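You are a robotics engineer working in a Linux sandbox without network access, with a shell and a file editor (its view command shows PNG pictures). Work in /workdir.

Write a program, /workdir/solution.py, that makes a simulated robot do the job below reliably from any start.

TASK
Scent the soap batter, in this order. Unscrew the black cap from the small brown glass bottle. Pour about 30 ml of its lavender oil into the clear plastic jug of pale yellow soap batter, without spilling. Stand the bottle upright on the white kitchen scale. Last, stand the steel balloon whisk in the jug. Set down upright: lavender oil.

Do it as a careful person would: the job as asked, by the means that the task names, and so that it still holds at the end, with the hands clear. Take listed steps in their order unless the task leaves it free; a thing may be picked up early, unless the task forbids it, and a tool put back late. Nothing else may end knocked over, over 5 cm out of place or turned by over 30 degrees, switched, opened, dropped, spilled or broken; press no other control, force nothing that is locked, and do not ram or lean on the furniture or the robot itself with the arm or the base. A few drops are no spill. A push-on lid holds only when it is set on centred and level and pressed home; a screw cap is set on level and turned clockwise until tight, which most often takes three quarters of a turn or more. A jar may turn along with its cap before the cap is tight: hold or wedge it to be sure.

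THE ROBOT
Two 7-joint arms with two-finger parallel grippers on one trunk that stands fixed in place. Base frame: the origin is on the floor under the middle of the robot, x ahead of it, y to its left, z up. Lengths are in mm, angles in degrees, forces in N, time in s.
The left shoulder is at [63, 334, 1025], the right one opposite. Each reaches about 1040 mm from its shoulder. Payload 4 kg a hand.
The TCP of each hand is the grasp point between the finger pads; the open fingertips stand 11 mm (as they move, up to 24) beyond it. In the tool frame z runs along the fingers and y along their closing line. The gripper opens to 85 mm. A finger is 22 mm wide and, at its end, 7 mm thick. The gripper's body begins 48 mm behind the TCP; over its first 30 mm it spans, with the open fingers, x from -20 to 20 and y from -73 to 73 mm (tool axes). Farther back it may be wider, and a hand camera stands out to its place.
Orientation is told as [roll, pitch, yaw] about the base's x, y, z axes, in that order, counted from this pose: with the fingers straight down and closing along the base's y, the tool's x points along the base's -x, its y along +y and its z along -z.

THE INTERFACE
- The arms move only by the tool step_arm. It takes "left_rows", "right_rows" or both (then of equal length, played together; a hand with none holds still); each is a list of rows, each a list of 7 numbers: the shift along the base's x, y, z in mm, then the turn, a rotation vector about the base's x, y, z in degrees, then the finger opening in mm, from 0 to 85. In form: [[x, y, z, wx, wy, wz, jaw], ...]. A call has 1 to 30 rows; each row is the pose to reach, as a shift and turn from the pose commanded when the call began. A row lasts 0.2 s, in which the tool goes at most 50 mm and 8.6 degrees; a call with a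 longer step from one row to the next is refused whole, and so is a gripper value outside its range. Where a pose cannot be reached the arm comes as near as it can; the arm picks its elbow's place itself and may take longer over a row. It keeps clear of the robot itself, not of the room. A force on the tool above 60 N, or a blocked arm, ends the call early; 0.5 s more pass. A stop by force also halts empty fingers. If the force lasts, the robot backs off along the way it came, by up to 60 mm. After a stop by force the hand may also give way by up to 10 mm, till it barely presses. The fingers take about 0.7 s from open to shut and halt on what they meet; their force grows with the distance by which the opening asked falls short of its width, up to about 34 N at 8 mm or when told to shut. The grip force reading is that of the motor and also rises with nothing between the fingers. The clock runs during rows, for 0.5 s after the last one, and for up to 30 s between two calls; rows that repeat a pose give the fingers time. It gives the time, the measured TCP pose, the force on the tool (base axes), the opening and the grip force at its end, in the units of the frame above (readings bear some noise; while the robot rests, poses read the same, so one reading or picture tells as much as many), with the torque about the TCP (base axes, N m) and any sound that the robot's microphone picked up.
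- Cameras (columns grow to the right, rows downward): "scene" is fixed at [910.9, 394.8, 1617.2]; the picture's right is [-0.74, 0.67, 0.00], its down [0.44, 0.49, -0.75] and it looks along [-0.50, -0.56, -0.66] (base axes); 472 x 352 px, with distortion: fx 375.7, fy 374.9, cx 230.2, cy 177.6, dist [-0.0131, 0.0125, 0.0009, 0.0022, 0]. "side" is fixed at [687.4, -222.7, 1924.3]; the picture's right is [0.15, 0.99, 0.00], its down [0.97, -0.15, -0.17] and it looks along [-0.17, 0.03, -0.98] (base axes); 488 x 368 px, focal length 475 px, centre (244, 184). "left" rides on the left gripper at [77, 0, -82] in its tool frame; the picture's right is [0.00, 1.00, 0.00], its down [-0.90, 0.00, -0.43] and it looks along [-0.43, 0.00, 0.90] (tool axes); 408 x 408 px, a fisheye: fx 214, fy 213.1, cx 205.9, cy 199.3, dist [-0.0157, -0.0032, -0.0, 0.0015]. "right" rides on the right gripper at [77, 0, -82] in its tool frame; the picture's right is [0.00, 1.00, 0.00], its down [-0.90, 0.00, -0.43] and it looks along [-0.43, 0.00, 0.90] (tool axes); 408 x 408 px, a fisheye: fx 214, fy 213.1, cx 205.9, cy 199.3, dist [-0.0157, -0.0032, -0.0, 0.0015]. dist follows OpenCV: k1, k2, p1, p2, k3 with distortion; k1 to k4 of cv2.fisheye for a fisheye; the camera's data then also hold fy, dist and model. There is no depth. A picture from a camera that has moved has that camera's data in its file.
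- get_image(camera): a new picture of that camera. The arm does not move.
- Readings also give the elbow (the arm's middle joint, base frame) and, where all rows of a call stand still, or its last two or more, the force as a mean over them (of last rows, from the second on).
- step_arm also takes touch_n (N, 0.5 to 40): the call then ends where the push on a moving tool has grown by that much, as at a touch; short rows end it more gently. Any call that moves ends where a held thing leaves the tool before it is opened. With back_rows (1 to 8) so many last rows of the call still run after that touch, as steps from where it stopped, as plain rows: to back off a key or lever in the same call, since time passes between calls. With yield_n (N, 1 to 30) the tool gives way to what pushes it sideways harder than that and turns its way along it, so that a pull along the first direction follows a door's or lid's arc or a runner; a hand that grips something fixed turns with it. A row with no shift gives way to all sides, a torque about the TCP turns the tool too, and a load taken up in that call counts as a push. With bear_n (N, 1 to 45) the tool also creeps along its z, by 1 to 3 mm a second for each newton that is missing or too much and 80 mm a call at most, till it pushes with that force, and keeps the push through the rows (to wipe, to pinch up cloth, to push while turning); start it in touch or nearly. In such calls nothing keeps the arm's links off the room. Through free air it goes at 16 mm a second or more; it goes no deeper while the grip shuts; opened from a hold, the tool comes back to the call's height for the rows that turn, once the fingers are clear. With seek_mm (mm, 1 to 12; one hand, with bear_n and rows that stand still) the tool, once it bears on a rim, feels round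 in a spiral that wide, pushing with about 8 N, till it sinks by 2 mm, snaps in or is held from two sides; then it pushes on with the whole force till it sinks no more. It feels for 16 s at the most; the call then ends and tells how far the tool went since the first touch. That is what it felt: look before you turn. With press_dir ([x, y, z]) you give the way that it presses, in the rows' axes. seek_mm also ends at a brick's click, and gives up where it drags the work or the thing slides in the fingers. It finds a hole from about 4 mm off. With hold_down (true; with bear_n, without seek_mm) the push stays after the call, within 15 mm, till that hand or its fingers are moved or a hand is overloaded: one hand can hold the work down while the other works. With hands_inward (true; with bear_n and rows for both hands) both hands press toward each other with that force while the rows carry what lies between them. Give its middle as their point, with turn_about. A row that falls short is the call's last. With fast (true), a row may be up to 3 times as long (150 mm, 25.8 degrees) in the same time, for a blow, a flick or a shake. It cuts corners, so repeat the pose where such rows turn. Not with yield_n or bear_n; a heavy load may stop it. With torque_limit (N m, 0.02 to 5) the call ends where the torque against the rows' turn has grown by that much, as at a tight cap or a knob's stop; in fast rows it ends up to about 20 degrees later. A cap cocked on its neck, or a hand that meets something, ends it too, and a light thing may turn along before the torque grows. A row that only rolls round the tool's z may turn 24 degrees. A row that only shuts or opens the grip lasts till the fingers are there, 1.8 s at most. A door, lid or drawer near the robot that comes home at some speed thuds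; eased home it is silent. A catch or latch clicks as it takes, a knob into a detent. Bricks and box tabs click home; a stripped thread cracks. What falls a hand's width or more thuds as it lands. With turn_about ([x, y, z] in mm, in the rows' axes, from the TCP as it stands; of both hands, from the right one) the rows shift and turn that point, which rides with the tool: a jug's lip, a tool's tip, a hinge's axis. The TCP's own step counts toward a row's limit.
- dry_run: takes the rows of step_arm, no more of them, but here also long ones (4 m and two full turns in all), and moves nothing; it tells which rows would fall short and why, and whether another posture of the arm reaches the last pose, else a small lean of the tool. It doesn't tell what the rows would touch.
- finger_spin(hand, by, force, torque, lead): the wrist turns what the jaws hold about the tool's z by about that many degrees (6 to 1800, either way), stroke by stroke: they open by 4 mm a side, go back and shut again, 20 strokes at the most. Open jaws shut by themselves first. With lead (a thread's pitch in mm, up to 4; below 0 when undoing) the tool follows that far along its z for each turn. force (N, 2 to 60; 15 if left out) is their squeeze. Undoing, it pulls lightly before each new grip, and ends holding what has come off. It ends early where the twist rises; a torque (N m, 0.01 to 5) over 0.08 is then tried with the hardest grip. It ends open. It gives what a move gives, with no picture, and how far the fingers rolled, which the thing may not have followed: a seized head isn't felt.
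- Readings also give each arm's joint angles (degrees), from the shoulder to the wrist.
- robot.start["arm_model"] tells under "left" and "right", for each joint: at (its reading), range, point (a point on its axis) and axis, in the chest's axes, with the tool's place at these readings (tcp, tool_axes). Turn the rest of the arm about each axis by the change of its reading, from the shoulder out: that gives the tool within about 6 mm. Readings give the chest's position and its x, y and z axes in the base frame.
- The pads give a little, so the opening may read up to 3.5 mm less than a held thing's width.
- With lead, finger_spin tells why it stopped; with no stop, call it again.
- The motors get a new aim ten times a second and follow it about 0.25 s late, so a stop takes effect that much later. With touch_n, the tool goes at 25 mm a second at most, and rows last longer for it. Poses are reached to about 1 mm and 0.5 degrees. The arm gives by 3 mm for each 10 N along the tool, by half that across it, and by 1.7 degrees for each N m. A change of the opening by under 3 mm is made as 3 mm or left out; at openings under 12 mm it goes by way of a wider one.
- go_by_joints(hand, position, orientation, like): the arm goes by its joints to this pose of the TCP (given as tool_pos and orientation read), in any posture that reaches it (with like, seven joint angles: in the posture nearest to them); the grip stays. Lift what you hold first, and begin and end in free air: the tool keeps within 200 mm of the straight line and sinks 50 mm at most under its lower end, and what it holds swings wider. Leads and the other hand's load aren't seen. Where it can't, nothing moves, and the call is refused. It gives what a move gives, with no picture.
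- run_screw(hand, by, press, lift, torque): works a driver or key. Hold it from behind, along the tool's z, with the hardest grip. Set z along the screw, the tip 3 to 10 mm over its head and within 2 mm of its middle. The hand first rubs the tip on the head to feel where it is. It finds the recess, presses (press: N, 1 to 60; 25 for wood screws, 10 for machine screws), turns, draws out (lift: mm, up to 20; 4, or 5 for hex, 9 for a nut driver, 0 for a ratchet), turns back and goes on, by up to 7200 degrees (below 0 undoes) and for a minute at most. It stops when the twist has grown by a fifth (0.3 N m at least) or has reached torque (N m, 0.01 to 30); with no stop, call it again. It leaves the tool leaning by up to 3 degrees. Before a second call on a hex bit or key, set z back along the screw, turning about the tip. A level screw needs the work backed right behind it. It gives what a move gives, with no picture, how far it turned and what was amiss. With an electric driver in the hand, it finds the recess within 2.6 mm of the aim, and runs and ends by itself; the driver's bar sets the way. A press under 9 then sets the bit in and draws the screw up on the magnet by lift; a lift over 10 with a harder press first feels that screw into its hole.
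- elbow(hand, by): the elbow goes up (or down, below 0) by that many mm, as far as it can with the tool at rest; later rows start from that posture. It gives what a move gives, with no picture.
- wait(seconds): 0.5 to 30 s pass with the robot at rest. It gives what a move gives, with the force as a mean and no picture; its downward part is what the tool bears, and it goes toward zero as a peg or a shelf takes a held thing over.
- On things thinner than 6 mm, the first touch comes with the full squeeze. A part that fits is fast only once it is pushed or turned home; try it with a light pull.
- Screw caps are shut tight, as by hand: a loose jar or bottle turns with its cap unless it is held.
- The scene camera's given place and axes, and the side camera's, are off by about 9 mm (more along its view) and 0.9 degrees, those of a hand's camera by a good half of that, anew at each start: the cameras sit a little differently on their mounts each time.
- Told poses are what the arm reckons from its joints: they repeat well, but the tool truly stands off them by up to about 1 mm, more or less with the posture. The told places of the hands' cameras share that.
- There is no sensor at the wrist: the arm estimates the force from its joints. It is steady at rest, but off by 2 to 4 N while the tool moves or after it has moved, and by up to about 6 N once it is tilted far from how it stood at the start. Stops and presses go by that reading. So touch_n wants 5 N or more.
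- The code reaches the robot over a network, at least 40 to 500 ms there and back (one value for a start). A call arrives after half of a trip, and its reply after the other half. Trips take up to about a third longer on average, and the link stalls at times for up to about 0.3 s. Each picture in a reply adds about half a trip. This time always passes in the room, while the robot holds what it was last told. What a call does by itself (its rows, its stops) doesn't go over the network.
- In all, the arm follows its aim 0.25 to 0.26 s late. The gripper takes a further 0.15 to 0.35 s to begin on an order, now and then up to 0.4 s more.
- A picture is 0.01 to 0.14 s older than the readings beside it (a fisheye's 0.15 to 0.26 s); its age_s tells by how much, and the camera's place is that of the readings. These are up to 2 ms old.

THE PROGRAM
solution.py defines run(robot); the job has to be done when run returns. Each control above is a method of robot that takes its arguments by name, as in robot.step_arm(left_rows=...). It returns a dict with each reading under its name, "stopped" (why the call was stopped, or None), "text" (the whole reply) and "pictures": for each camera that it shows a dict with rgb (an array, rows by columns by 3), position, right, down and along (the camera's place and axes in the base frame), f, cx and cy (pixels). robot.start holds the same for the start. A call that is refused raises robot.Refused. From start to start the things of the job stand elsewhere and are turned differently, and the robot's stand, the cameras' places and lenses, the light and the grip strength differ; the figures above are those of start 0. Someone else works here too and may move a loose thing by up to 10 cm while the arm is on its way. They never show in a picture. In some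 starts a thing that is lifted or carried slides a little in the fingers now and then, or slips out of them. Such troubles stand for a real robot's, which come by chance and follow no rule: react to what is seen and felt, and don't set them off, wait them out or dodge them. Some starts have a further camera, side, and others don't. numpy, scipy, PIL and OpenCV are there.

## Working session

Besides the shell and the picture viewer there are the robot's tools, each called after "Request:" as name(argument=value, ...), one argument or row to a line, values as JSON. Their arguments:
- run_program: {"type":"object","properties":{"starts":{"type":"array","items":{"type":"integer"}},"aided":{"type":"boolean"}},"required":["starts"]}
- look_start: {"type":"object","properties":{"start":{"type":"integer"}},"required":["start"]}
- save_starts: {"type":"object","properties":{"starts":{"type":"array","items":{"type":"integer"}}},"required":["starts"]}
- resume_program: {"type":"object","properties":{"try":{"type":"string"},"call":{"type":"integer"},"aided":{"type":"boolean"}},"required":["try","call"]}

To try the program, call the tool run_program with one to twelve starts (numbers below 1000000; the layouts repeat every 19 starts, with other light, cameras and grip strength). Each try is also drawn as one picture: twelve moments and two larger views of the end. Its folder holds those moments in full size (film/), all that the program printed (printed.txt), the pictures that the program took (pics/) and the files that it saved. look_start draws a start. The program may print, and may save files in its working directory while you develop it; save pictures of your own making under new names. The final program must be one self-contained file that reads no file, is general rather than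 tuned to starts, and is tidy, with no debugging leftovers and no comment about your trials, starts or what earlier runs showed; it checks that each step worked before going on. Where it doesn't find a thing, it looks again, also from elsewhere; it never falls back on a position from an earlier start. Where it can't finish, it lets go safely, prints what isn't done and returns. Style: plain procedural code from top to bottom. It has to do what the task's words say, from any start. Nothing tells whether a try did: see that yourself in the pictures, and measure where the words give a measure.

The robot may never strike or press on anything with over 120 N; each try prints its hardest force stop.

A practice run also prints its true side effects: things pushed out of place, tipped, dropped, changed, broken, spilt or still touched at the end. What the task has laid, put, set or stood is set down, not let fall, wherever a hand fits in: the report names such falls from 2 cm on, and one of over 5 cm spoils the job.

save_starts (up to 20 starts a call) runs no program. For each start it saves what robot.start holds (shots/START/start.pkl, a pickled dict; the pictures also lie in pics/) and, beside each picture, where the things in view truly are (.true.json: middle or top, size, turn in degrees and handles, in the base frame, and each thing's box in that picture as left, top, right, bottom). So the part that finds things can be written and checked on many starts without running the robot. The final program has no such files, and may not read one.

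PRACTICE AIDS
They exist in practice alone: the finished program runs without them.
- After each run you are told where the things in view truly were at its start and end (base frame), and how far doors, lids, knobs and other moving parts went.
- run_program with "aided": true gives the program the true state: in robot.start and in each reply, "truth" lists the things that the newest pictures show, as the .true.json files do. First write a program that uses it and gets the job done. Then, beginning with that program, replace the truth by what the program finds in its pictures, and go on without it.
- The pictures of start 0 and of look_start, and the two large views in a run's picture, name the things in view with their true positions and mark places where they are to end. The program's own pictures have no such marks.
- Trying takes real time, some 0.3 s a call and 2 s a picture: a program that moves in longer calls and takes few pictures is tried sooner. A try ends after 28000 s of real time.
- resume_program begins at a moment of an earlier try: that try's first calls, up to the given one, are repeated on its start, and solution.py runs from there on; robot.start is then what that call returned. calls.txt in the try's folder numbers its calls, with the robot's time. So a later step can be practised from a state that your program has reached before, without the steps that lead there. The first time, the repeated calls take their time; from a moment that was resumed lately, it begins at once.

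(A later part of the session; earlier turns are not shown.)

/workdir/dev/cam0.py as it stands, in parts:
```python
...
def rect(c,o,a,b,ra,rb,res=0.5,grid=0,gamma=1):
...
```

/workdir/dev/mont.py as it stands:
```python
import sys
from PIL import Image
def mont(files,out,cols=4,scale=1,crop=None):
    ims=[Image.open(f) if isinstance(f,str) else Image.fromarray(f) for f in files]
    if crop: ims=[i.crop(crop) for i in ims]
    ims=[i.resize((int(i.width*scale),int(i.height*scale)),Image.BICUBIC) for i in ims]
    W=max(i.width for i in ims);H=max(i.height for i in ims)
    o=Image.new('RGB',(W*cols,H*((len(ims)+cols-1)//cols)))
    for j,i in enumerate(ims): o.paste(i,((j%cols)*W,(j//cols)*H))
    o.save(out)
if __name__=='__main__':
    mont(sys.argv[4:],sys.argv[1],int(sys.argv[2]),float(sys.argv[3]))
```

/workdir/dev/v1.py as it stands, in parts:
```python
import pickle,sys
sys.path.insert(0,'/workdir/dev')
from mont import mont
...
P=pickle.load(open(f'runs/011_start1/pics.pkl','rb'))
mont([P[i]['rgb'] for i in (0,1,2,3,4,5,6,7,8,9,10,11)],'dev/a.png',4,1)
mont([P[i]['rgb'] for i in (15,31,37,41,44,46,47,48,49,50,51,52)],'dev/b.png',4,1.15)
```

Request:
run_program(
  starts=[21,23,25,26,27,28,29,30,31,32,33,34],
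  aided=true,
)

```text
start 21: the program ran to its end; ended at 287 s after 191 calls; force stops 0; side effects: none; picture: runs/012_start21/film.png
truly, at the start (base frame, mm): lavender oil bottle middle [452.0, 5.0, 842.0], turned -85.0 degrees; plastic funnel jug middle [461.0, -172.0, 860.0], turned 140.0 degrees; kitchen scale pan top [548.0, 180.0, 818.0], turned -90.0 degrees; large balloon whisk middle [748.0, -123.0, 817.0], turned -175.0 degrees; lavender oil bottle cap middle [452.0, 5.0, 880.0], turned -85.0 degrees; kitchen scale tare button middle [444.0, 125.0, 819.0], slid to -0.0 (shut 0.0, open 2.0); kitchen scale middle [530.0, 180.0, 809.0], turned -90.0 degrees
truly, at the end (base frame, mm): lavender oil bottle middle [547.0, 179.0, 860.0], turned -65.0 degrees; plastic funnel jug middle [461.0, -172.0, 860.0], turned 140.0 degrees; kitchen scale pan top [548.0, 180.0, 818.0], turned -90.0 degrees; large balloon whisk middle [441.0, -152.0, 893.0], turned -49.0 degrees; lavender oil bottle cap middle [574.0, -99.0, 807.0], turned -106.0 degrees; kitchen scale tare button middle [444.0, 125.0, 819.0], slid to -0.0 (shut 0.0, open 2.0)
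truly, parts that move: kitchen scale tare button slides from 0 (shut) to 2 (open) mm: -0 at the start, -0 to -0 on the way, -0 at the end; alcohol spray bottle trigger turns from 0 (shut) to 20 (open) degrees: -0 at the start, -0 to -0 on the way, -0 at the end; turbo button slides from 0 (shut) to 2 (open) mm: -0 at the start, -0 to -0 on the way, -0 at the end; blend button slides from 0 (shut) to 2 (open) mm: -0 at the start, -0 to -0 on the way, -0 at the end
final tilt 87.63359741492258
grip (135.0, -20.0, 0.0) 8.81259636919697
REFUSED stand_whisk_in_jug/travel/follow_route it found no way there; nothing moved
touch 16.828341626430188

start 23: the program ran to its end; ended at 340 s after 186 calls; force stops 0; side effects: none; picture: runs/012_start23/film.png
truly, at the start (base frame, mm): lavender oil bottle middle [526.0, -91.0, 842.0], turned 52.0 degrees; plastic funnel jug middle [405.0, -253.0, 860.0], turned -169.0 degrees; kitchen scale pan top [498.0, 180.0, 818.0], turned -90.0 degrees; large balloon whisk middle [801.0, -124.0, 817.0], turned 99.0 degrees; kitchen scale tare button middle [394.0, 125.0, 819.0], slid to -0.0 (shut 0.0, open 2.0); lavender oil bottle cap middle [526.0, -91.0, 880.0], turned 52.0 degrees; kitchen scale middle [480.0, 180.0, 809.0], turned -90.0 degrees
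truly, at the end (base frame, mm): lavender oil bottle middle [498.0, 184.0, 860.0], turned 49.0 degrees; plastic funnel jug middle [405.0, -253.0, 860.0], turned -169.0 degrees; kitchen scale pan top [498.0, 180.0, 818.0], turned -90.0 degrees; large balloon whisk middle [391.0, -232.0, 893.0], turned -64.0 degrees; lavender oil bottle cap middle [577.0, -200.0, 807.0], turned 23.0 degrees
truly, parts that move: kitchen scale tare button slides from 0 (shut) to 2 (open) mm: -0 at the start, -0 to -0 on the way, -0 at the end; alcohol spray bottle trigger turns from 0 (shut) to 20 (open) degrees: -0 at the start, -0 to -0 on the way, -0 at the end; turbo button slides from 0 (shut) to 2 (open) mm: -0 at the start, -0 to -0 on the way, -0 at the end; blend button slides from 0 (shut) to 2 (open) mm: -0 at the start, -0 to -0 on the way, -0 at the end; mixing disc turns from 0 (shut) to 360 (open) degrees: 0 at the start, 0 to 0 on the way, 0 at the end
final tilt 88.08017136117039
grip (135.0, 0.0, 12.0) 5.681578244485695
touch -3.226032049558853

start 25: the program ran to its end; ended at 284 s after 186 calls; force stops 0; side effects: none; picture: runs/012_start25/film.png
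truly, at the start (base frame, mm): lavender oil bottle middle [521.0, -143.0, 842.0], turned 81.0 degrees; plastic funnel jug middle [457.0, -327.0, 860.0], turned -71.0 degrees; kitchen scale pan top [498.0, 180.0, 818.0], turned -90.0 degrees; large balloon whisk middle [775.0, -210.0, 817.0], turned 96.0 degrees; lavender oil bottle cap middle [521.0, -143.0, 880.0], turned 81.0 degrees; kitchen scale tare button middle [394.0, 125.0, 819.0], slid to -0.0 (shut 0.0, open 2.0); kitchen scale middle [480.0, 180.0, 809.0], turned -90.0 degrees; steel measuring tablespoon middle [642.0, 139.0, 804.0], turned -82.0 degrees
truly, at the end (base frame, mm): lavender oil bottle middle [498.0, 179.0, 860.0], turned 71.0 degrees; plastic funnel jug middle [457.0, -327.0, 860.0], turned -71.0 degrees; kitchen scale pan top [498.0, 180.0, 818.0], turned -90.0 degrees; large balloon whisk middle [455.0, -355.0, 892.0], turned 84.0 degrees; lavender oil bottle cap middle [572.0, -252.0, 807.0], turned 51.0 degrees
truly, parts that move: kitchen scale tare button slides from 0 (shut) to 2 (open) mm: -0 at the start, -0 to -0 on the way, -0 at the end; alcohol spray bottle trigger turns from 0 (shut) to 20 (open) degrees: -0 at the start, -0 to -0 on the way, -0 at the end; turbo button slides from 0 (shut) to 2 (open) mm: -0 at the start, -0 to -0 on the way, -0 at the end; mixing disc turns from 0 (shut) to 360 (open) degrees: 0 at the start, 0 to 0 on the way, 0 at the end; blend button slides from 0 (shut) to 2 (open) mm: -0 at the start, -0 to -0 on the way, -0 at the end
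final tilt 83.63463351413064
grip (135.0, 0.0, 6.0) 8.099363042257984
touch -4.127995928881205

start 26: the program crashed; ended at 301 s after 183 calls; force stops 0; side effects: whisk large is still touched; picture: runs/012_start26/film.png
truly, at the start (base frame, mm): lavender oil bottle middle [570.0, 3.0, 842.0], turned 37.0 degrees; plastic funnel jug middle [395.0, -403.0, 860.0], turned -79.0 degrees; kitchen scale pan top [498.0, 130.0, 818.0], turned -90.0 degrees; large balloon whisk middle [851.0, -382.0, 817.0], turned -97.0 degrees; kitchen scale tare button middle [394.0, 75.0, 819.0], slid to -0.0 (shut 0.0, open 2.0); lavender oil bottle cap middle [570.0, 3.0, 880.0], turned 37.0 degrees; kitchen scale middle [480.0, 130.0, 809.0], turned -90.0 degrees; steel measuring tablespoon middle [642.0, 89.0, 804.0], turned -82.0 degrees
truly, at the end (base frame, mm): lavender oil bottle middle [497.0, 129.0, 860.0], turned 5.0 degrees; plastic funnel jug middle [395.0, -403.0, 860.0], turned -79.0 degrees; kitchen scale pan top [498.0, 130.0, 818.0], turned -90.0 degrees; large balloon whisk middle [836.0, -102.0, 1567.0], turned -76.0 degrees
truly, parts that move: kitchen scale tare button slides from 0 (shut) to 2 (open) mm: -0 at the start, -0 to -0 on the way, -0 at the end; alcohol spray bottle trigger turns from 0 (shut) to 20 (open) degrees: -0 at the start, -0 to -0 on the way, -0 at the end; blend button slides from 0 (shut) to 2 (open) mm: -0 at the start, -0 to -0 on the way, -0 at the end; turbo button slides from 0 (shut) to 2 (open) mm: -0 at the start, -0 to -0 on the way, -0 at the end; mixing disc turns from 0 (shut) to 360 (open) degrees: -0 at the start, -0 to -0 on the way, -0 at the end
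final tilt 91.78292641852961
grip (135.0, -20.0, -12.0) 3.8011396728920213
REFUSED stand_whisk_in_jug/travel/follow_route it found no way there; nothing moved
REFUSED stand_whisk_in_jug/travel/follow_route it found no way there; nothing moved
REFUSED stand_whisk_in_jug/travel/follow_route it found no way there; nothing moved
REFUSED stand_whisk_in_jug/travel/follow_route it found no way there; nothing moved
REFUSED stand_whisk_in_jug/travel/follow_route it found no way there; nothing moved
REFUSED stand_whisk_in_jug/travel/follow_route it found no way there; nothing moved
REFUSED stand_whisk_in_jug/travel/follow_route it found no way there; nothing moved
REFUSED stand_whisk_in_jug/travel/follow_route it found no way there; nothing moved
REFUSED stand_whisk_in_jug/travel/follow_route it found no way there; nothing moved
Traceback (most recent call last):
  File "solution.py", line 745, in run
    try: _run(spy)
         ~~~~^^^^^
  File "solution.py", line 698, in run
    stand_whisk_in_jug(st)
    ~~~~~~~~~~~~~~~~~~^^^^
  File "solution.py", line 660, in stand_whisk_in_jug
    travel(st, "right", over, posture, whisk_balls(in_hand))
    ~~~~~~^^^^^^^^^^^^^^^^^^^^^^^^^^^^^^^^^^^^^^^^^^^^^^^^^^
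  File "solution.py", line 298, in travel
    raise RuntimeError("no free way for the %s arm" % hand)
RuntimeError: no free way for the right arm

start 27: the program crashed; ended at 147 s after 76 calls; force stops 0; side effects: none; picture: runs/012_start27/film.png
truly, at the start (base frame, mm): lavender oil bottle middle [348.0, 35.0, 842.0], turned -4.0 degrees; plastic funnel jug middle [457.0, -378.0, 860.0], turned -16.0 degrees; kitchen scale pan top [498.0, 180.0, 818.0], turned -90.0 degrees; large balloon whisk middle [727.0, -246.0, 817.0], turned -166.0 degrees; lavender oil bottle cap middle [348.0, 35.0, 880.0], turned -4.0 degrees; kitchen scale tare button middle [394.0, 125.0, 819.0], slid to -0.0 (shut 0.0, open 2.0); kitchen scale middle [480.0, 180.0, 809.0], turned -90.0 degrees; steel measuring tablespoon middle [642.0, 139.0, 804.0], turned -82.0 degrees; alcohol spray bottle trigger middle [810.0, 231.0, 980.0], turned to -0.0 degrees (shut 0.0, open 20.0); alcohol spray bottle middle [810.0, 200.0, 912.0], turned -90.0 degrees
truly, at the end (base frame, mm): lavender oil bottle middle [397.0, 75.0, 842.0], turned 0.0 degrees; plastic funnel jug middle [457.0, -378.0, 860.0], turned -16.0 degrees; kitchen scale pan top [498.0, 180.0, 818.0], turned -90.0 degrees; large balloon whisk middle [727.0, -246.0, 817.0], turned -166.0 degrees; kitchen scale middle [480.0, 180.0, 809.0], turned -90.0 degrees; steel measuring tablespoon middle [642.0, 139.0, 804.0], turned -82.0 degrees; lavender oil bottle cap middle [429.0, -103.0, 807.0], turned -35.0 degrees; alcohol spray bottle middle [810.0, 200.0, 912.0], turned -90.0 degrees
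truly, parts that move: kitchen scale tare button slides from 0 (shut) to 2 (open) mm: -0 at the start, -0 to -0 on the way, -0 at the end; alcohol spray bottle trigger turns from 0 (shut) to 20 (open) degrees: -0 at the start, -0 to -0 on the way, -0 at the end; turbo button slides from 0 (shut) to 2 (open) mm: -0 at the start, -0 to -0 on the way, -0 at the end; blend button slides from 0 (shut) to 2 (open) mm: -0 at the start, -0 to -0 on the way, -0 at the end
NOTE 146.9 pour/stand_bottle_on_scale/move/step ['stopped in row 10 (left hand): the held thing left the tool; the commanded pose is now the measured one']
Traceback (most recent call last):
  File "solution.py", line 745, in run
    try: _run(spy)
         ~~~~^^^^^
  File "solution.py", line 695, in run
    pour(st)
    ~~~~^^^^
  File "solution.py", line 707, in pour
    _stand(st); _read_scale(st); park(st, "right")
    ~~~~~~^^^^
  File "solution.py", line 568, in stand_bottle_on_scale
    move(st, "left", [lifted(down)], degrees=4.0, ease=True)
    ~~~~^^^^^^^^^^^^^^^^^^^^^^^^^^^^^^^^^^^^^^^^^^^^^^^^^^^^
  File "solution.py", line 128, in move
    raise RuntimeError(stopped)
RuntimeError: stopped in row 10 (left hand): the held thing left the tool; the commanded pose is now the measured one

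start 28: the program ran to its end; ended at 336 s after 187 calls; force stops 0; side effects: none; picture: runs/012_start28/film.png
truly, at the start (base frame, mm): lavender oil bottle middle [623.0, -58.0, 842.0], turned 111.0 degrees; plastic funnel jug middle [452.0, -29.0, 860.0], turned -124.0 degrees; kitchen scale pan top [548.0, 180.0, 818.0], turned -90.0 degrees; large balloon whisk middle [820.0, -192.0, 817.0], turned 90.0 degrees; lavender oil bottle cap middle [623.0, -58.0, 880.0], turned 111.0 degrees; kitchen scale tare button middle [444.0, 125.0, 819.0], slid to -0.0 (shut 0.0, open 2.0); kitchen scale middle [530.0, 180.0, 809.0], turned -90.0 degrees
truly, at the end (base frame, mm): lavender oil bottle middle [548.0, 179.0, 860.0], turned 101.0 degrees; plastic funnel jug middle [452.0, -29.0, 860.0], turned -124.0 degrees; kitchen scale pan top [548.0, 180.0, 818.0], turned -90.0 degrees; large balloon whisk middle [433.0, -16.0, 893.0], turned -43.0 degrees; kitchen scale tare button middle [444.0, 125.0, 819.0], slid to -0.0 (shut 0.0, open 2.0); lavender oil bottle cap middle [674.0, -167.0, 808.0], turned 81.0 degrees; kitchen scale middle [530.0, 180.0, 809.0], turned -90.0 degrees; steel measuring tablespoon middle [692.0, 139.0, 804.0], turned -82.0 degrees
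truly, parts that move: kitchen scale tare button slides from 0 (shut) to 2 (open) mm: -0 at the start, -0 to -0 on the way, -0 at the end; alcohol spray bottle trigger turns from 0 (shut) to 20 (open) degrees: -0 at the start, -0 to -0 on the way, -0 at the end; turbo button slides from 0 (shut) to 2 (open) mm: -0 at the start, -0 to -0 on the way, -0 at the end; blend button slides from 0 (shut) to 2 (open) mm: -0 at the start, -0 to -0 on the way, -0 at the end; mixing disc turns from 0 (shut) to 360 (open) degrees: 0 at the start, 0 to 0 on the way, 0 at the end
final tilt 86.0101910487381
grip (135.0, 0.0, 12.0) 5.681578244485695
touch 3.6556265304944873

start 29: the program ran to its end; ended at 313 s after 184 calls; force stops 0; side effects: none; picture: runs/012_start29/film.png
truly, at the start (base frame, mm): lavender oil bottle middle [422.0, -68.0, 842.0], turned -73.0 degrees; plastic funnel jug middle [416.0, -200.0, 860.0], turned 24.0 degrees; kitchen scale pan top [498.0, 180.0, 818.0], turned -90.0 degrees; large balloon whisk middle [783.0, -103.0, 817.0], turned -85.0 degrees; lavender oil bottle cap middle [422.0, -68.0, 880.0], turned -73.0 degrees; kitchen scale tare button middle [394.0, 125.0, 819.0], slid to -0.0 (shut 0.0, open 2.0); kitchen scale middle [480.0, 180.0, 809.0], turned -90.0 degrees
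truly, at the end (base frame, mm): lavender oil bottle middle [498.0, 180.0, 860.0], turned -54.0 degrees; plastic funnel jug middle [416.0, -200.0, 860.0], turned 24.0 degrees; kitchen scale pan top [498.0, 180.0, 818.0], turned -90.0 degrees; large balloon whisk middle [416.0, -175.0, 893.0], turned -80.0 degrees; lavender oil bottle cap middle [612.0, -157.0, 808.0], turned -102.0 degrees; kitchen scale tare button middle [394.0, 125.0, 819.0], slid to -0.0 (shut 0.0, open 2.0)
truly, parts that move: kitchen scale tare button slides from 0 (shut) to 2 (open) mm: -0 at the start, -0 to -0 on the way, -0 at the end; alcohol spray bottle trigger turns from 0 (shut) to 20 (open) degrees: -0 at the start, -0 to -0 on the way, -0 at the end; turbo button slides from 0 (shut) to 2 (open) mm: -0 at the start, -0 to -0 on the way, -0 at the end; blend button slides from 0 (shut) to 2 (open) mm: -0 at the start, -0 to -0 on the way, -0 at the end; mixing disc turns from 0 (shut) to 360 (open) degrees: 0 at the start, 0 to 0 on the way, -0 at the end
final tilt 87.85688922437811
grip (135.0, -10.0, -12.0) 5.609290278924365
touch -3.5487031203277866

start 30: the program ran to its end; ended at 322 s after 187 calls; force stops 0; side effects: none; picture: runs/012_start30/film.png
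truly, at the start (base frame, mm): lavender oil bottle middle [549.0, -87.0, 842.0], turned -42.0 degrees; plastic funnel jug middle [429.0, -420.0, 860.0], turned -172.0 degrees; kitchen scale pan top [498.0, 130.0, 818.0], turned -90.0 degrees; large balloon whisk middle [712.0, -174.0, 817.0], turned 82.0 degrees; lavender oil bottle cap middle [549.0, -87.0, 880.0], turned -42.0 degrees; kitchen scale tare button middle [394.0, 75.0, 819.0], slid to -0.0 (shut 0.0, open 2.0); kitchen scale middle [480.0, 130.0, 809.0], turned -90.0 degrees; steel measuring tablespoon middle [642.0, 89.0, 804.0], turned -82.0 degrees; alcohol spray bottle trigger middle [810.0, 180.0, 980.0], turned to -0.0 degrees (shut 0.0, open 20.0)
truly, at the end (base frame, mm): lavender oil bottle middle [498.0, 129.0, 860.0], turned -63.0 degrees; plastic funnel jug middle [429.0, -420.0, 860.0], turned -172.0 degrees; kitchen scale pan top [498.0, 130.0, 818.0], turned -90.0 degrees; large balloon whisk middle [413.0, -442.0, 893.0], turned 58.0 degrees; lavender oil bottle cap middle [589.0, -199.0, 807.0], turned -72.0 degrees
truly, parts that move: kitchen scale tare button slides from 0 (shut) to 2 (open) mm: -0 at the start, -0 to -0 on the way, -0 at the end; alcohol spray bottle trigger turns from 0 (shut) to 20 (open) degrees: -0 at the start, -0 to -0 on the way, -0 at the end; turbo button slides from 0 (shut) to 2 (open) mm: -0 at the start, -0 to -0 on the way, -0 at the end; mixing disc turns from 0 (shut) to 360 (open) degrees: 0 at the start, 0 to 0 on the way, 0 at the end; blend button slides from 0 (shut) to 2 (open) mm: -0 at the start, -0 to -0 on the way, -0 at the end
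final tilt 92.0970656122661
grip (135.0, 0.0, 0.0) 10.56915510711754
touch -3.3599508140100625

start 31: the program ran to its end; ended at 316 s after 186 calls; force stops 0; side effects: none; picture: runs/012_start31/film.png
truly, at the start (base frame, mm): lavender oil bottle middle [521.0, -202.0, 842.0], turned -18.0 degrees; plastic funnel jug middle [491.0, -399.0, 860.0], turned 45.0 degrees; kitchen scale pan top [498.0, 180.0, 818.0], turned -90.0 degrees; large balloon whisk middle [774.0, -142.0, 817.0], turned -21.0 degrees; lavender oil bottle cap middle [521.0, -202.0, 880.0], turned -18.0 degrees; kitchen scale tare button middle [394.0, 125.0, 819.0], slid to -0.0 (shut 0.0, open 2.0); kitchen scale middle [480.0, 180.0, 809.0], turned -90.0 degrees
truly, at the end (base frame, mm): lavender oil bottle middle [499.0, 179.0, 860.0], turned -28.0 degrees; plastic funnel jug middle [491.0, -399.0, 860.0], turned 45.0 degrees; kitchen scale pan top [498.0, 180.0, 818.0], turned -90.0 degrees; large balloon whisk middle [501.0, -372.0, 892.0], turned -111.0 degrees; lavender oil bottle cap middle [652.0, -291.0, 808.0], turned -50.0 degrees; kraft paper sheet middle [835.0, -344.0, 800.0], its own corners [[612.0, 35.0, 800.0], [598.0, -714.0, 800.0], [1058.0, -723.0, 800.0], [1072.0, 27.0, 800.0]], 100% lying open
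truly, parts that move: kitchen scale tare button slides from 0 (shut) to 2 (open) mm: -0 at the start, -0 to -0 on the way, -0 at the end; alcohol spray bottle trigger turns from 0 (shut) to 20 (open) degrees: -0 at the start, -0 to -0 on the way, -0 at the end; turbo button slides from 0 (shut) to 2 (open) mm: -0 at the start, -0 to -0 on the way, -0 at the end; blend button slides from 0 (shut) to 2 (open) mm: -0 at the start, -0 to -0 on the way, -0 at the end; mixing disc turns from 0 (shut) to 360 (open) degrees: 0 at the start, 0 to 0 on the way, 0 at the end
final tilt 84.85249273577779
grip (135.0, 0.0, 0.0) 10.56915510711754
touch -3.2902199595092725

start 32: the program crashed; ended at 263 s after 155 calls; force stops 0; side effects: none; picture: runs/012_start32/film.png
truly, at the start (base frame, mm): lavender oil bottle middle [462.0, -13.0, 842.0], turned 34.0 degrees; plastic funnel jug middle [469.0, -189.0, 860.0], turned -102.0 degrees; kitchen scale pan top [548.0, 230.0, 818.0], turned -90.0 degrees; large balloon whisk middle [809.0, -104.0, 817.0], turned -168.0 degrees; lavender oil bottle cap middle [462.0, -13.0, 880.0], turned 34.0 degrees; kitchen scale tare button middle [444.0, 175.0, 819.0], slid to -0.0 (shut 0.0, open 2.0); kitchen scale middle [530.0, 230.0, 809.0], turned -90.0 degrees; steel measuring tablespoon middle [692.0, 189.0, 804.0], turned -82.0 degrees
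truly, at the end (base frame, mm): lavender oil bottle middle [549.0, 230.0, 860.0], turned 34.0 degrees; plastic funnel jug middle [469.0, -189.0, 860.0], turned -102.0 degrees; kitchen scale pan top [548.0, 230.0, 818.0], turned -90.0 degrees; large balloon whisk middle [809.0, -104.0, 817.0], turned -168.0 degrees; lavender oil bottle cap middle [601.0, -93.0, 807.0], turned 4.0 degrees; kraft paper sheet middle [886.0, -294.0, 800.0], its own corners [[661.0, 84.0, 800.0], [651.0, -666.0, 800.0], [1111.0, -673.0, 800.0], [1121.0, 77.0, 800.0]], 100% lying open; blender shaft middle [1009.0, -233.0, 829.0], turned 79.0 degrees; stick blender middle [1051.0, -29.0, 825.0], turned 79.0 degrees; steel measuring tablespoon middle [692.0, 189.0, 804.0], turned -82.0 degrees; turbo button middle [1051.0, -28.0, 848.0], slid to -0.0 (shut 0.0, open 2.0); blend button middle [1057.0, -2.0, 847.0], slid to -0.0 (shut 0.0, open 2.0)
truly, parts that move: kitchen scale tare button slides from 0 (shut) to 2 (open) mm: -0 at the start, -0 to -0 on the way, -0 at the end; alcohol spray bottle trigger turns from 0 (shut) to 20 (open) degrees: -0 at the start, -0 to -0 on the way, -0 at the end; turbo button slides from 0 (shut) to 2 (open) mm: -0 at the start, -0 to -0 on the way, -0 at the end; blend button slides from 0 (shut) to 2 (open) mm: -0 at the start, -0 to -0 on the way, -0 at the end
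final tilt 88.08989081979406
Traceback (most recent call last):
  File "solution.py", line 745, in run
    try: _run(spy)
         ~~~~^^^^^
  File "solution.py", line 698, in run
    stand_whisk_in_jug(st)
    ~~~~~~~~~~~~~~~~~~^^^^
  File "solution.py", line 643, in stand_whisk_in_jug
    style, posture = choose_whisk_grip(st)
                     ~~~~~~~~~~~~~~~~~^^^^
  File "solution.py", line 639, in choose_whisk_grip
    raise RuntimeError("the whisk cannot be reached")
RuntimeError: the whisk cannot be reached

start 33: the program crashed; ended at 312 s after 173 calls; force stops 0; side effects: none; picture: runs/012_start33/film.png
truly, at the start (base frame, mm): lavender oil bottle middle [482.0, -57.0, 842.0], turned 20.0 degrees; plastic funnel jug middle [396.0, -223.0, 860.0], turned 68.0 degrees; kitchen scale pan top [448.0, 180.0, 818.0], turned -90.0 degrees; large balloon whisk middle [723.0, -167.0, 817.0], turned 90.0 degrees; lavender oil bottle cap middle [482.0, -57.0, 880.0], turned 20.0 degrees; kitchen scale tare button middle [344.0, 125.0, 819.0], slid to -0.0 (shut 0.0, open 2.0); kitchen scale middle [430.0, 180.0, 809.0], turned -90.0 degrees; steel measuring tablespoon middle [592.0, 139.0, 804.0], turned -82.0 degrees; alcohol spray bottle trigger middle [760.0, 230.0, 980.0], turned to -0.0 degrees (shut 0.0, open 20.0)
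truly, at the end (base frame, mm): lavender oil bottle middle [448.0, 181.0, 860.0], turned 4.0 degrees; plastic funnel jug middle [396.0, -223.0, 860.0], turned 68.0 degrees; kitchen scale pan top [448.0, 180.0, 818.0], turned -90.0 degrees; large balloon whisk middle [726.0, -172.0, 817.0], turned 88.0 degrees; kraft paper sheet middle [785.0, -344.0, 800.0], its own corners [[561.0, 34.0, 800.0], [550.0, -716.0, 800.0], [1009.0, -723.0, 800.0], [1021.0, 27.0, 800.0]], 100% lying open; lavender oil bottle cap middle [562.0, -195.0, 808.0], turned -13.0 degrees; blender shaft middle [909.0, -283.0, 829.0], turned 79.0 degrees; mixing disc middle [888.0, -385.0, 830.0], turned to 0.0 degrees (shut 0.0, open 360.0); stick blender middle [951.0, -79.0, 825.0], turned 79.0 degrees; turbo button middle [951.0, -78.0, 848.0], slid to -0.0 (shut 0.0, open 2.0); blend button middle [957.0, -52.0, 847.0], slid to -0.0 (shut 0.0, open 2.0); steel measuring tablespoon middle [592.0, 139.0, 804.0], turned -82.0 degrees; alcohol spray bottle middle [760.0, 200.0, 912.0], turned -90.0 degrees
truly, parts that move: kitchen scale tare button slides from 0 (shut) to 2 (open) mm: -0 at the start, -0 to -0 on the way, -0 at the end; alcohol spray bottle trigger turns from 0 (shut) to 20 (open) degrees: -0 at the start, -0 to -0 on the way, -0 at the end; turbo button slides from 0 (shut) to 2 (open) mm: -0 at the start, -0 to -0 on the way, -0 at the end; blend button slides from 0 (shut) to 2 (open) mm: -0 at the start, -0 to -0 on the way, -0 at the end; mixing disc turns from 0 (shut) to 360 (open) degrees: 0 at the start, 0 to 0 on the way, 0 at the end
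final tilt 86.94444917455533
grip (135.0, 0.0, 0.0) 10.56915510711754
NOTE 311.8 stand_whisk_in_jug/move/step ['stopped in row 6 (right hand): the held thing left the tool; the commanded pose is now the measured one']
Traceback (most recent call last):
  File "solution.py", line 745, in run
    try: _run(spy)
         ~~~~^^^^^
  File "solution.py", line 698, in run
    stand_whisk_in_jug(st)
    ~~~~~~~~~~~~~~~~~~^^^^
  File "solution.py", line 656, in stand_whisk_in_jug
    move(st, "right", path[1::-1], mm=20.0)
    ~~~~^^^^^^^^^^^^^^^^^^^^^^^^^^^^^^^^^^^
  File "solution.py", line 128, in move
    raise RuntimeError(stopped)
RuntimeError: stopped in row 6 (right hand): the held thing left the tool; the commanded pose is now the measured one

start 34: the program ran to its end; ended at 281 s after 185 calls; force stops 0; side effects: none; picture: runs/012_start34/film.png
truly, at the start (base frame, mm): lavender oil bottle middle [412.0, -132.0, 842.0], turned 113.0 degrees; plastic funnel jug middle [476.0, -271.0, 860.0], turned 90.0 degrees; kitchen scale pan top [498.0, 130.0, 818.0], turned -90.0 degrees; large balloon whisk middle [704.0, -218.0, 817.0], turned -105.0 degrees; lavender oil bottle cap middle [412.0, -132.0, 880.0], turned 113.0 degrees; kitchen scale tare button middle [394.0, 75.0, 819.0], slid to -0.0 (shut 0.0, open 2.0); kitchen scale middle [480.0, 130.0, 809.0], turned -90.0 degrees; steel measuring tablespoon middle [642.0, 89.0, 804.0], turned -82.0 degrees; alcohol spray bottle trigger middle [810.0, 180.0, 980.0], turned to -0.0 degrees (shut 0.0, open 20.0)
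truly, at the end (base frame, mm): lavender oil bottle middle [497.0, 129.0, 860.0], turned 113.0 degrees; plastic funnel jug middle [483.0, -285.0, 860.0], turned 69.0 degrees; kitchen scale pan top [498.0, 130.0, 818.0], turned -90.0 degrees; large balloon whisk middle [493.0, -260.0, 891.0], turned -111.0 degrees; lavender oil bottle cap middle [611.0, -228.0, 808.0], turned 36.0 degrees; kraft paper sheet middle [836.0, -394.0, 800.0], its own corners [[611.0, -16.0, 800.0], [600.0, -766.0, 800.0], [1060.0, -773.0, 800.0], [1071.0, -23.0, 800.0]], 100% lying open
truly, parts that move: kitchen scale tare button slides from 0 (shut) to 2 (open) mm: -0 at the start, -0 to -0 on the way, -0 at the end; alcohol spray bottle trigger turns from 0 (shut) to 20 (open) degrees: -0 at the start, -0 to -0 on the way, -0 at the end; turbo button slides from 0 (shut) to 2 (open) mm: -0 at the start, -0 to -0 on the way, -0 at the end; blend button slides from 0 (shut) to 2 (open) mm: -0 at the start, -0 to -0 on the way, -0 at the end
final tilt 89.89734253017913
grip (135.0, -10.0, 0.0) 10.462680688960639
touch -3.4876033510639672
```

```bash
cd /workdir; tail -12 runs/012_start27/log.txt | cut -c1-330; echo; tail -14 runs/012_start33/log.txt | cut -c1-330; for s in 21 23 25 26 28 29 30 31 32 33 34; do echo == $s; grep -B2 "truth plastic\|truth large\|truth kitchen" runs/012_start$s/log.txt | grep -v "^--" | cut -c1-150 | grep "truth plastic\|truth large\|truth kitchen"; done
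```

```text
127.0 put_cap_down/rise_clear/step right [428.7, -103.2, 1000.7] [-0.2, -0.1, 60.3] F [1.3, 1.6, -1.1] w 44.8 q [-11, 37, -72, 90, -144, -79, -5] 
128.3 find/set_jaw/step right [428.7, -103.1, 1000.5] [-0.2, 0.0, 60.3] F [1.3, 1.5, -1.1] w 84.8 q [-11, 37, -72, 90, -144, -79, -5] 
132.6 find/over/go_to_one_of/travel/follow_route right [426.6, -299.1, 993.3] [0.0, 24.9, 113.6] F [0.4, 1.9, 1.3] w 84.8 q [-9, 15, -42, 109, -142, -69, 64] 
133.5 find/over/go_to_one_of/travel/move/step right [426.7, -298.9, 993.1] [0.0, 24.9, 113.6] F [0.4, 2.1, 1.4] w 84.8 q [-9, 15, -42, 109, -142, -69, 64] 
  pic 10 right find/look
      truth lavender oil bottle ([348.0, 35.0, 842.0], -4.0, 0)
      truth lavender oil bottle cap ([429.0, -103.0, 807.0], -35.0, 0)
137.8 park/go_to_one_of/travel/follow_route right [712.6, -428.9, 1230.4] [-54.5, 54.4, 108.7] F [0.7, 3.6, 2.6] w 84.8 q [-16, 10, -12, 99, -92, -7, 62] 
141.5 park/go_to_one_of/travel/follow_route right [582.3, -541.0, 1222.9] [-1.8, 51.5, 179.6] F [3.9, 3.5, 2.7] w 84.8 q [-19, 6, 21, 90, -45, 51, 59] 
143.5 park/go_to_one_of/travel/follow_route right [429.4, -600.6, 1180.8] [0.1, 30.4, 180.0] F [2.9, 2.2, 1.4] w 84.8 q [-26, 4, 28, 86, -27, 73, 58] 
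144.3 park/go_to_one_of/travel/move/step right [430.5, -600.5, 1180.3] [0.2, 30.1, -179.9] F [2.0, 2.5, 2.6] w 84.8 q [-26, 4, 28, 86, -27, 73, 58] 
146.9 pour/stand_bottle_on_scale/move/step left [431.8, 119.8, 920.9] [-0.1, 65.1, 82.0] F [3.3, -2.3, -1.6] w 0.0 q [-7, 42, 4, 113, 115, -77, -24] ['stopped in row 10 (left hand): the held thing left the tool; the commanded pose is now the measured one']

292.8 stand_whisk_in_jug/set_jaw/step right [617.2, -267.6, 987.8] [0.1, 39.7, -136.1] F [-1.0, -0.1, 2.2] w 85.1 q [-53, 44, -72, 101, 30, 31, 22] 
297.1 stand_whisk_in_jug/travel/follow_route right [689.6, -318.0, 1024.5] [-22.4, 8.8, 141.7] F [0.0, -0.3, 0.1] w 84.8 q [-27, 37, -41, 72, 14, 57, -45] 
300.8 stand_whisk_in_jug/travel/follow_route right [653.6, -237.3, 1000.3] [0.0, -4.6, 90.0] F [1.3, -1.5, -0.2] w 85.1 q [2, 43, -10, 52, 2, 85, -100] 
301.8 stand_whisk_in_jug/travel/move/step right [653.6, -237.4, 1000.3] [0.0, -4.6, 90.1] F [1.0, -1.5, -0.1] w 85.1 q [2, 43, -10, 52, 2, 85, -100] 
  pic 47 right stand_whisk_in_jug/look
304.2 stand_whisk_in_jug/move/step right [722.8, -226.8, 869.0] [0.1, -4.6, 90.1] F [0.3, 0.3, 1.1] w 85.1 q [4, 59, -7, 42, 2, 78, -98] 
  pic 48 right stand_whisk_in_jug/look
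306.4 stand_whisk_in_jug/set_jaw/step right [722.9, -226.9, 869.5] [0.0, -4.6, 90.1] F [0.3, -0.1, 0.0] w 34.6 q [4, 59, -8, 43, 2, 78, -98] 
308.2 stand_whisk_in_jug/move/step right [722.4, -222.4, 825.0] [0.0, -4.6, 90.1] F [-0.4, 0.3, 0.8] w 34.6 q [5, 61, -7, 46, 2, 72, -98] 
309.6 stand_whisk_in_jug/set_jaw/step right [722.6, -222.6, 826.2] [0.0, -4.6, 90.1] F [-0.3, 0.8, 2.9] w 17.6 q [5, 61, -7, 46, 2, 72, -98] 
  pic 49 right stand_whisk_in_jug/look
      truth large balloon whisk ([723.0, -166.0, 817.0], 90.0, 19)
      truth lavender oil bottle cap ([562.0, -195.0, 808.0], -13.0, 0)
311.8 stand_whisk_in_jug/move/step right [705.2, -229.4, 902.0] [0.0, -4.6, 90.1] F [-0.6, -0.1, 0.3] w 0.0 q [4, 54, -7, 47, 1, 78, -98] ['stopped in row 6 (right hand): the held thing left the tool; the commanded pose is now the measured one']
== 21
      truth plastic funnel jug ([461.0, -172.0, 860.0], 140.0, 0)
      truth kitchen scale pan ([548.0, 180.0, 818.0], -90.0, None)
      truth large balloon whisk ([748.0, -123.0, 817.0], -175.0, 19)
      truth large balloon whisk ([435.0, -151.0, 1049.0], -40.0, 64)
      truth large balloon whisk ([435.0, -151.0, 916.0], -40.0, 64)
      truth large balloon whisk ([441.0, -152.0, 893.0], -49.0, 60)
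== 23
      truth plastic funnel jug ([405.0, -253.0, 860.0], -169.0, 0)
      truth kitchen scale pan ([498.0, 180.0, 818.0], -90.0, None)
      truth large balloon whisk ([801.0, -124.0, 817.0], 99.0, 30)
      truth large balloon whisk ([388.0, -229.0, 1049.0], -64.0, 65)
      truth large balloon whisk ([388.0, -228.0, 896.0], -64.0, 65)
      truth large balloon whisk ([391.0, -232.0, 893.0], -64.0, 62)
== 25
      truth plastic funnel jug ([457.0, -327.0, 860.0], -71.0, 0)
      truth kitchen scale pan ([498.0, 180.0, 818.0], -90.0, None)
      truth large balloon whisk ([775.0, -210.0, 817.0], 96.0, 5)
      truth large balloon whisk ([456.0, -359.0, 1050.0], 84.0, 64)
      truth large balloon whisk ([456.0, -359.0, 896.0], 85.0, 64)
      truth large balloon whisk ([455.0, -355.0, 892.0], 84.0, 59)
== 26
      truth plastic funnel jug ([395.0, -403.0, 860.0], -79.0, 0)
      truth kitchen scale pan ([498.0, 130.0, 818.0], -90.0, None)
      truth large balloon whisk ([851.0, -382.0, 817.0], -97.0, 30)
      truth large balloon whisk ([851.0, -381.0, 817.0], -97.0, 30)
      truth large balloon whisk ([850.0, -382.0, 817.0], -97.0, 30)
== 28
      truth plastic funnel jug ([452.0, -29.0, 860.0], -124.0, 0)
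      truth kitchen scale pan ([548.0, 180.0, 818.0], -90.0, None)
      truth large balloon whisk ([820.0, -192.0, 817.0], 90.0, 19)
      truth large balloon whisk ([820.0, -192.0, 817.0], 90.0, 18)
      truth large balloon whisk ([427.0, -12.0, 1048.0], -44.0, 66)
      truth large balloon whisk ([428.0, -14.0, 898.0], -44.0, 66)
      truth large balloon whisk ([433.0, -16.0, 893.0], -43.0, 59)
== 29
      truth plastic funnel jug ([416.0, -200.0, 860.0], 24.0, 0)
      truth kitchen scale pan ([498.0, 180.0, 818.0], -90.0, None)
      truth large balloon whisk ([783.0, -103.0, 817.0], -85.0, 5)
      truth large balloon whisk ([783.0, -103.0, 818.0], -85.0, 5)
      truth large balloon whisk ([416.0, -172.0, 1050.0], -81.0, 65)
      truth large balloon whisk ([416.0, -171.0, 896.0], -81.0, 64)
      truth large balloon whisk ([416.0, -175.0, 893.0], -80.0, 59)
== 30
      truth plastic funnel jug ([429.0, -420.0, 860.0], -172.0, 0)
      truth kitchen scale pan ([498.0, 130.0, 818.0], -90.0, None)
      truth large balloon whisk ([712.0, -174.0, 817.0], 82.0, 19)
      truth large balloon whisk ([712.0, -174.0, 817.0], 82.0, 20)
      truth large balloon whisk ([410.0, -444.0, 1050.0], 57.0, 66)
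      truth large balloon whisk ([410.0, -444.0, 896.0], 58.0, 65)
      truth large balloon whisk ([413.0, -442.0, 893.0], 58.0, 59)
== 31
      truth plastic funnel jug ([491.0, -399.0, 860.0], 45.0, 0)
      truth kitchen scale pan ([498.0, 180.0, 818.0], -90.0, None)
      truth large balloon whisk ([774.0, -142.0, 817.0], -21.0, 30)
      truth large balloon whisk ([775.0, -141.0, 817.0], -21.0, 28)
      truth large balloon whisk ([504.0, -369.0, 1049.0], -110.0, 67)
      truth large balloon whisk ([503.0, -370.0, 896.0], -109.0, 66)
      truth large balloon whisk ([501.0, -372.0, 892.0], -111.0, 68)
== 32
      truth plastic funnel jug ([469.0, -189.0, 860.0], -102.0, 0)
      truth kitchen scale pan ([548.0, 230.0, 818.0], -90.0, None)
      truth large balloon whisk ([809.0, -104.0, 817.0], -168.0, 30)
== 33
      truth plastic funnel jug ([396.0, -223.0, 860.0], 68.0, 0)
      truth kitchen scale pan ([448.0, 180.0, 818.0], -90.0, None)
      truth large balloon whisk ([723.0, -167.0, 817.0], 90.0, 19)
      truth large balloon whisk ([723.0, -166.0, 817.0], 90.0, 19)
== 34
      truth plastic funnel jug ([476.0, -271.0, 860.0], 90.0, 0)
      truth kitchen scale pan ([498.0, 130.0, 818.0], -90.0, None)
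      truth large balloon whisk ([704.0, -218.0, 817.0], -105.0, 59)
      truth plastic funnel jug ([483.0, -285.0, 860.0], 69.0, 0)
      truth large balloon whisk ([705.0, -218.0, 817.0], -105.0, 59)
      truth large balloon whisk ([495.0, -255.0, 1049.0], -112.0, 90)
      truth large balloon whisk ([494.0, -254.0, 896.0], -111.0, 90)
      truth large balloon whisk ([493.0, -260.0, 891.0], -111.0, 91)
```

```bash
cd /workdir && cat > dev/weights.py <<'E'
import pickle,sys,glob,re
sys.path.insert(0,'/workdir/dev')
from mont import mont
from cam0 import *
ims=[]
for r in sorted(sum([glob.glob('runs/'+a) for a in sys.argv[1:]],[])):
    P=pickle.load(open(f'{r}/pics.pkl','rb'))
    m=re.search(r'final tilt ([\d.]+)',open(r+'/printed.txt').read())
    row=[]
    for i,p in enumerate(P):
        if '_read_scale' in p['tag']:
            d=p.get('display')
            if d is None:
                t=[t for q in P for t in q['truth'] if t['name']=='kitchen scale pan'][0]; d=np.array(t['top'])+[-102,0,0]
            row.append(rect(p,d,[0,-1,0],[-1,0,0],(-55,55),(-30,30),.6))
    if len(row)==2:
        im=np.vstack([np.full((20,row[0].shape[1],3),255,np.uint8)]+row); cv2.putText(im,r.split('start')[1]+' '+(m.group(1)[:5] if m else ''),(3,15),0,.55,(200,0,0),1); ims.append(im)
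mont(ims,'dev/a.png',6,1)
E
python dev/weights.py '011*' '012*'
```

```text
(no output)
```

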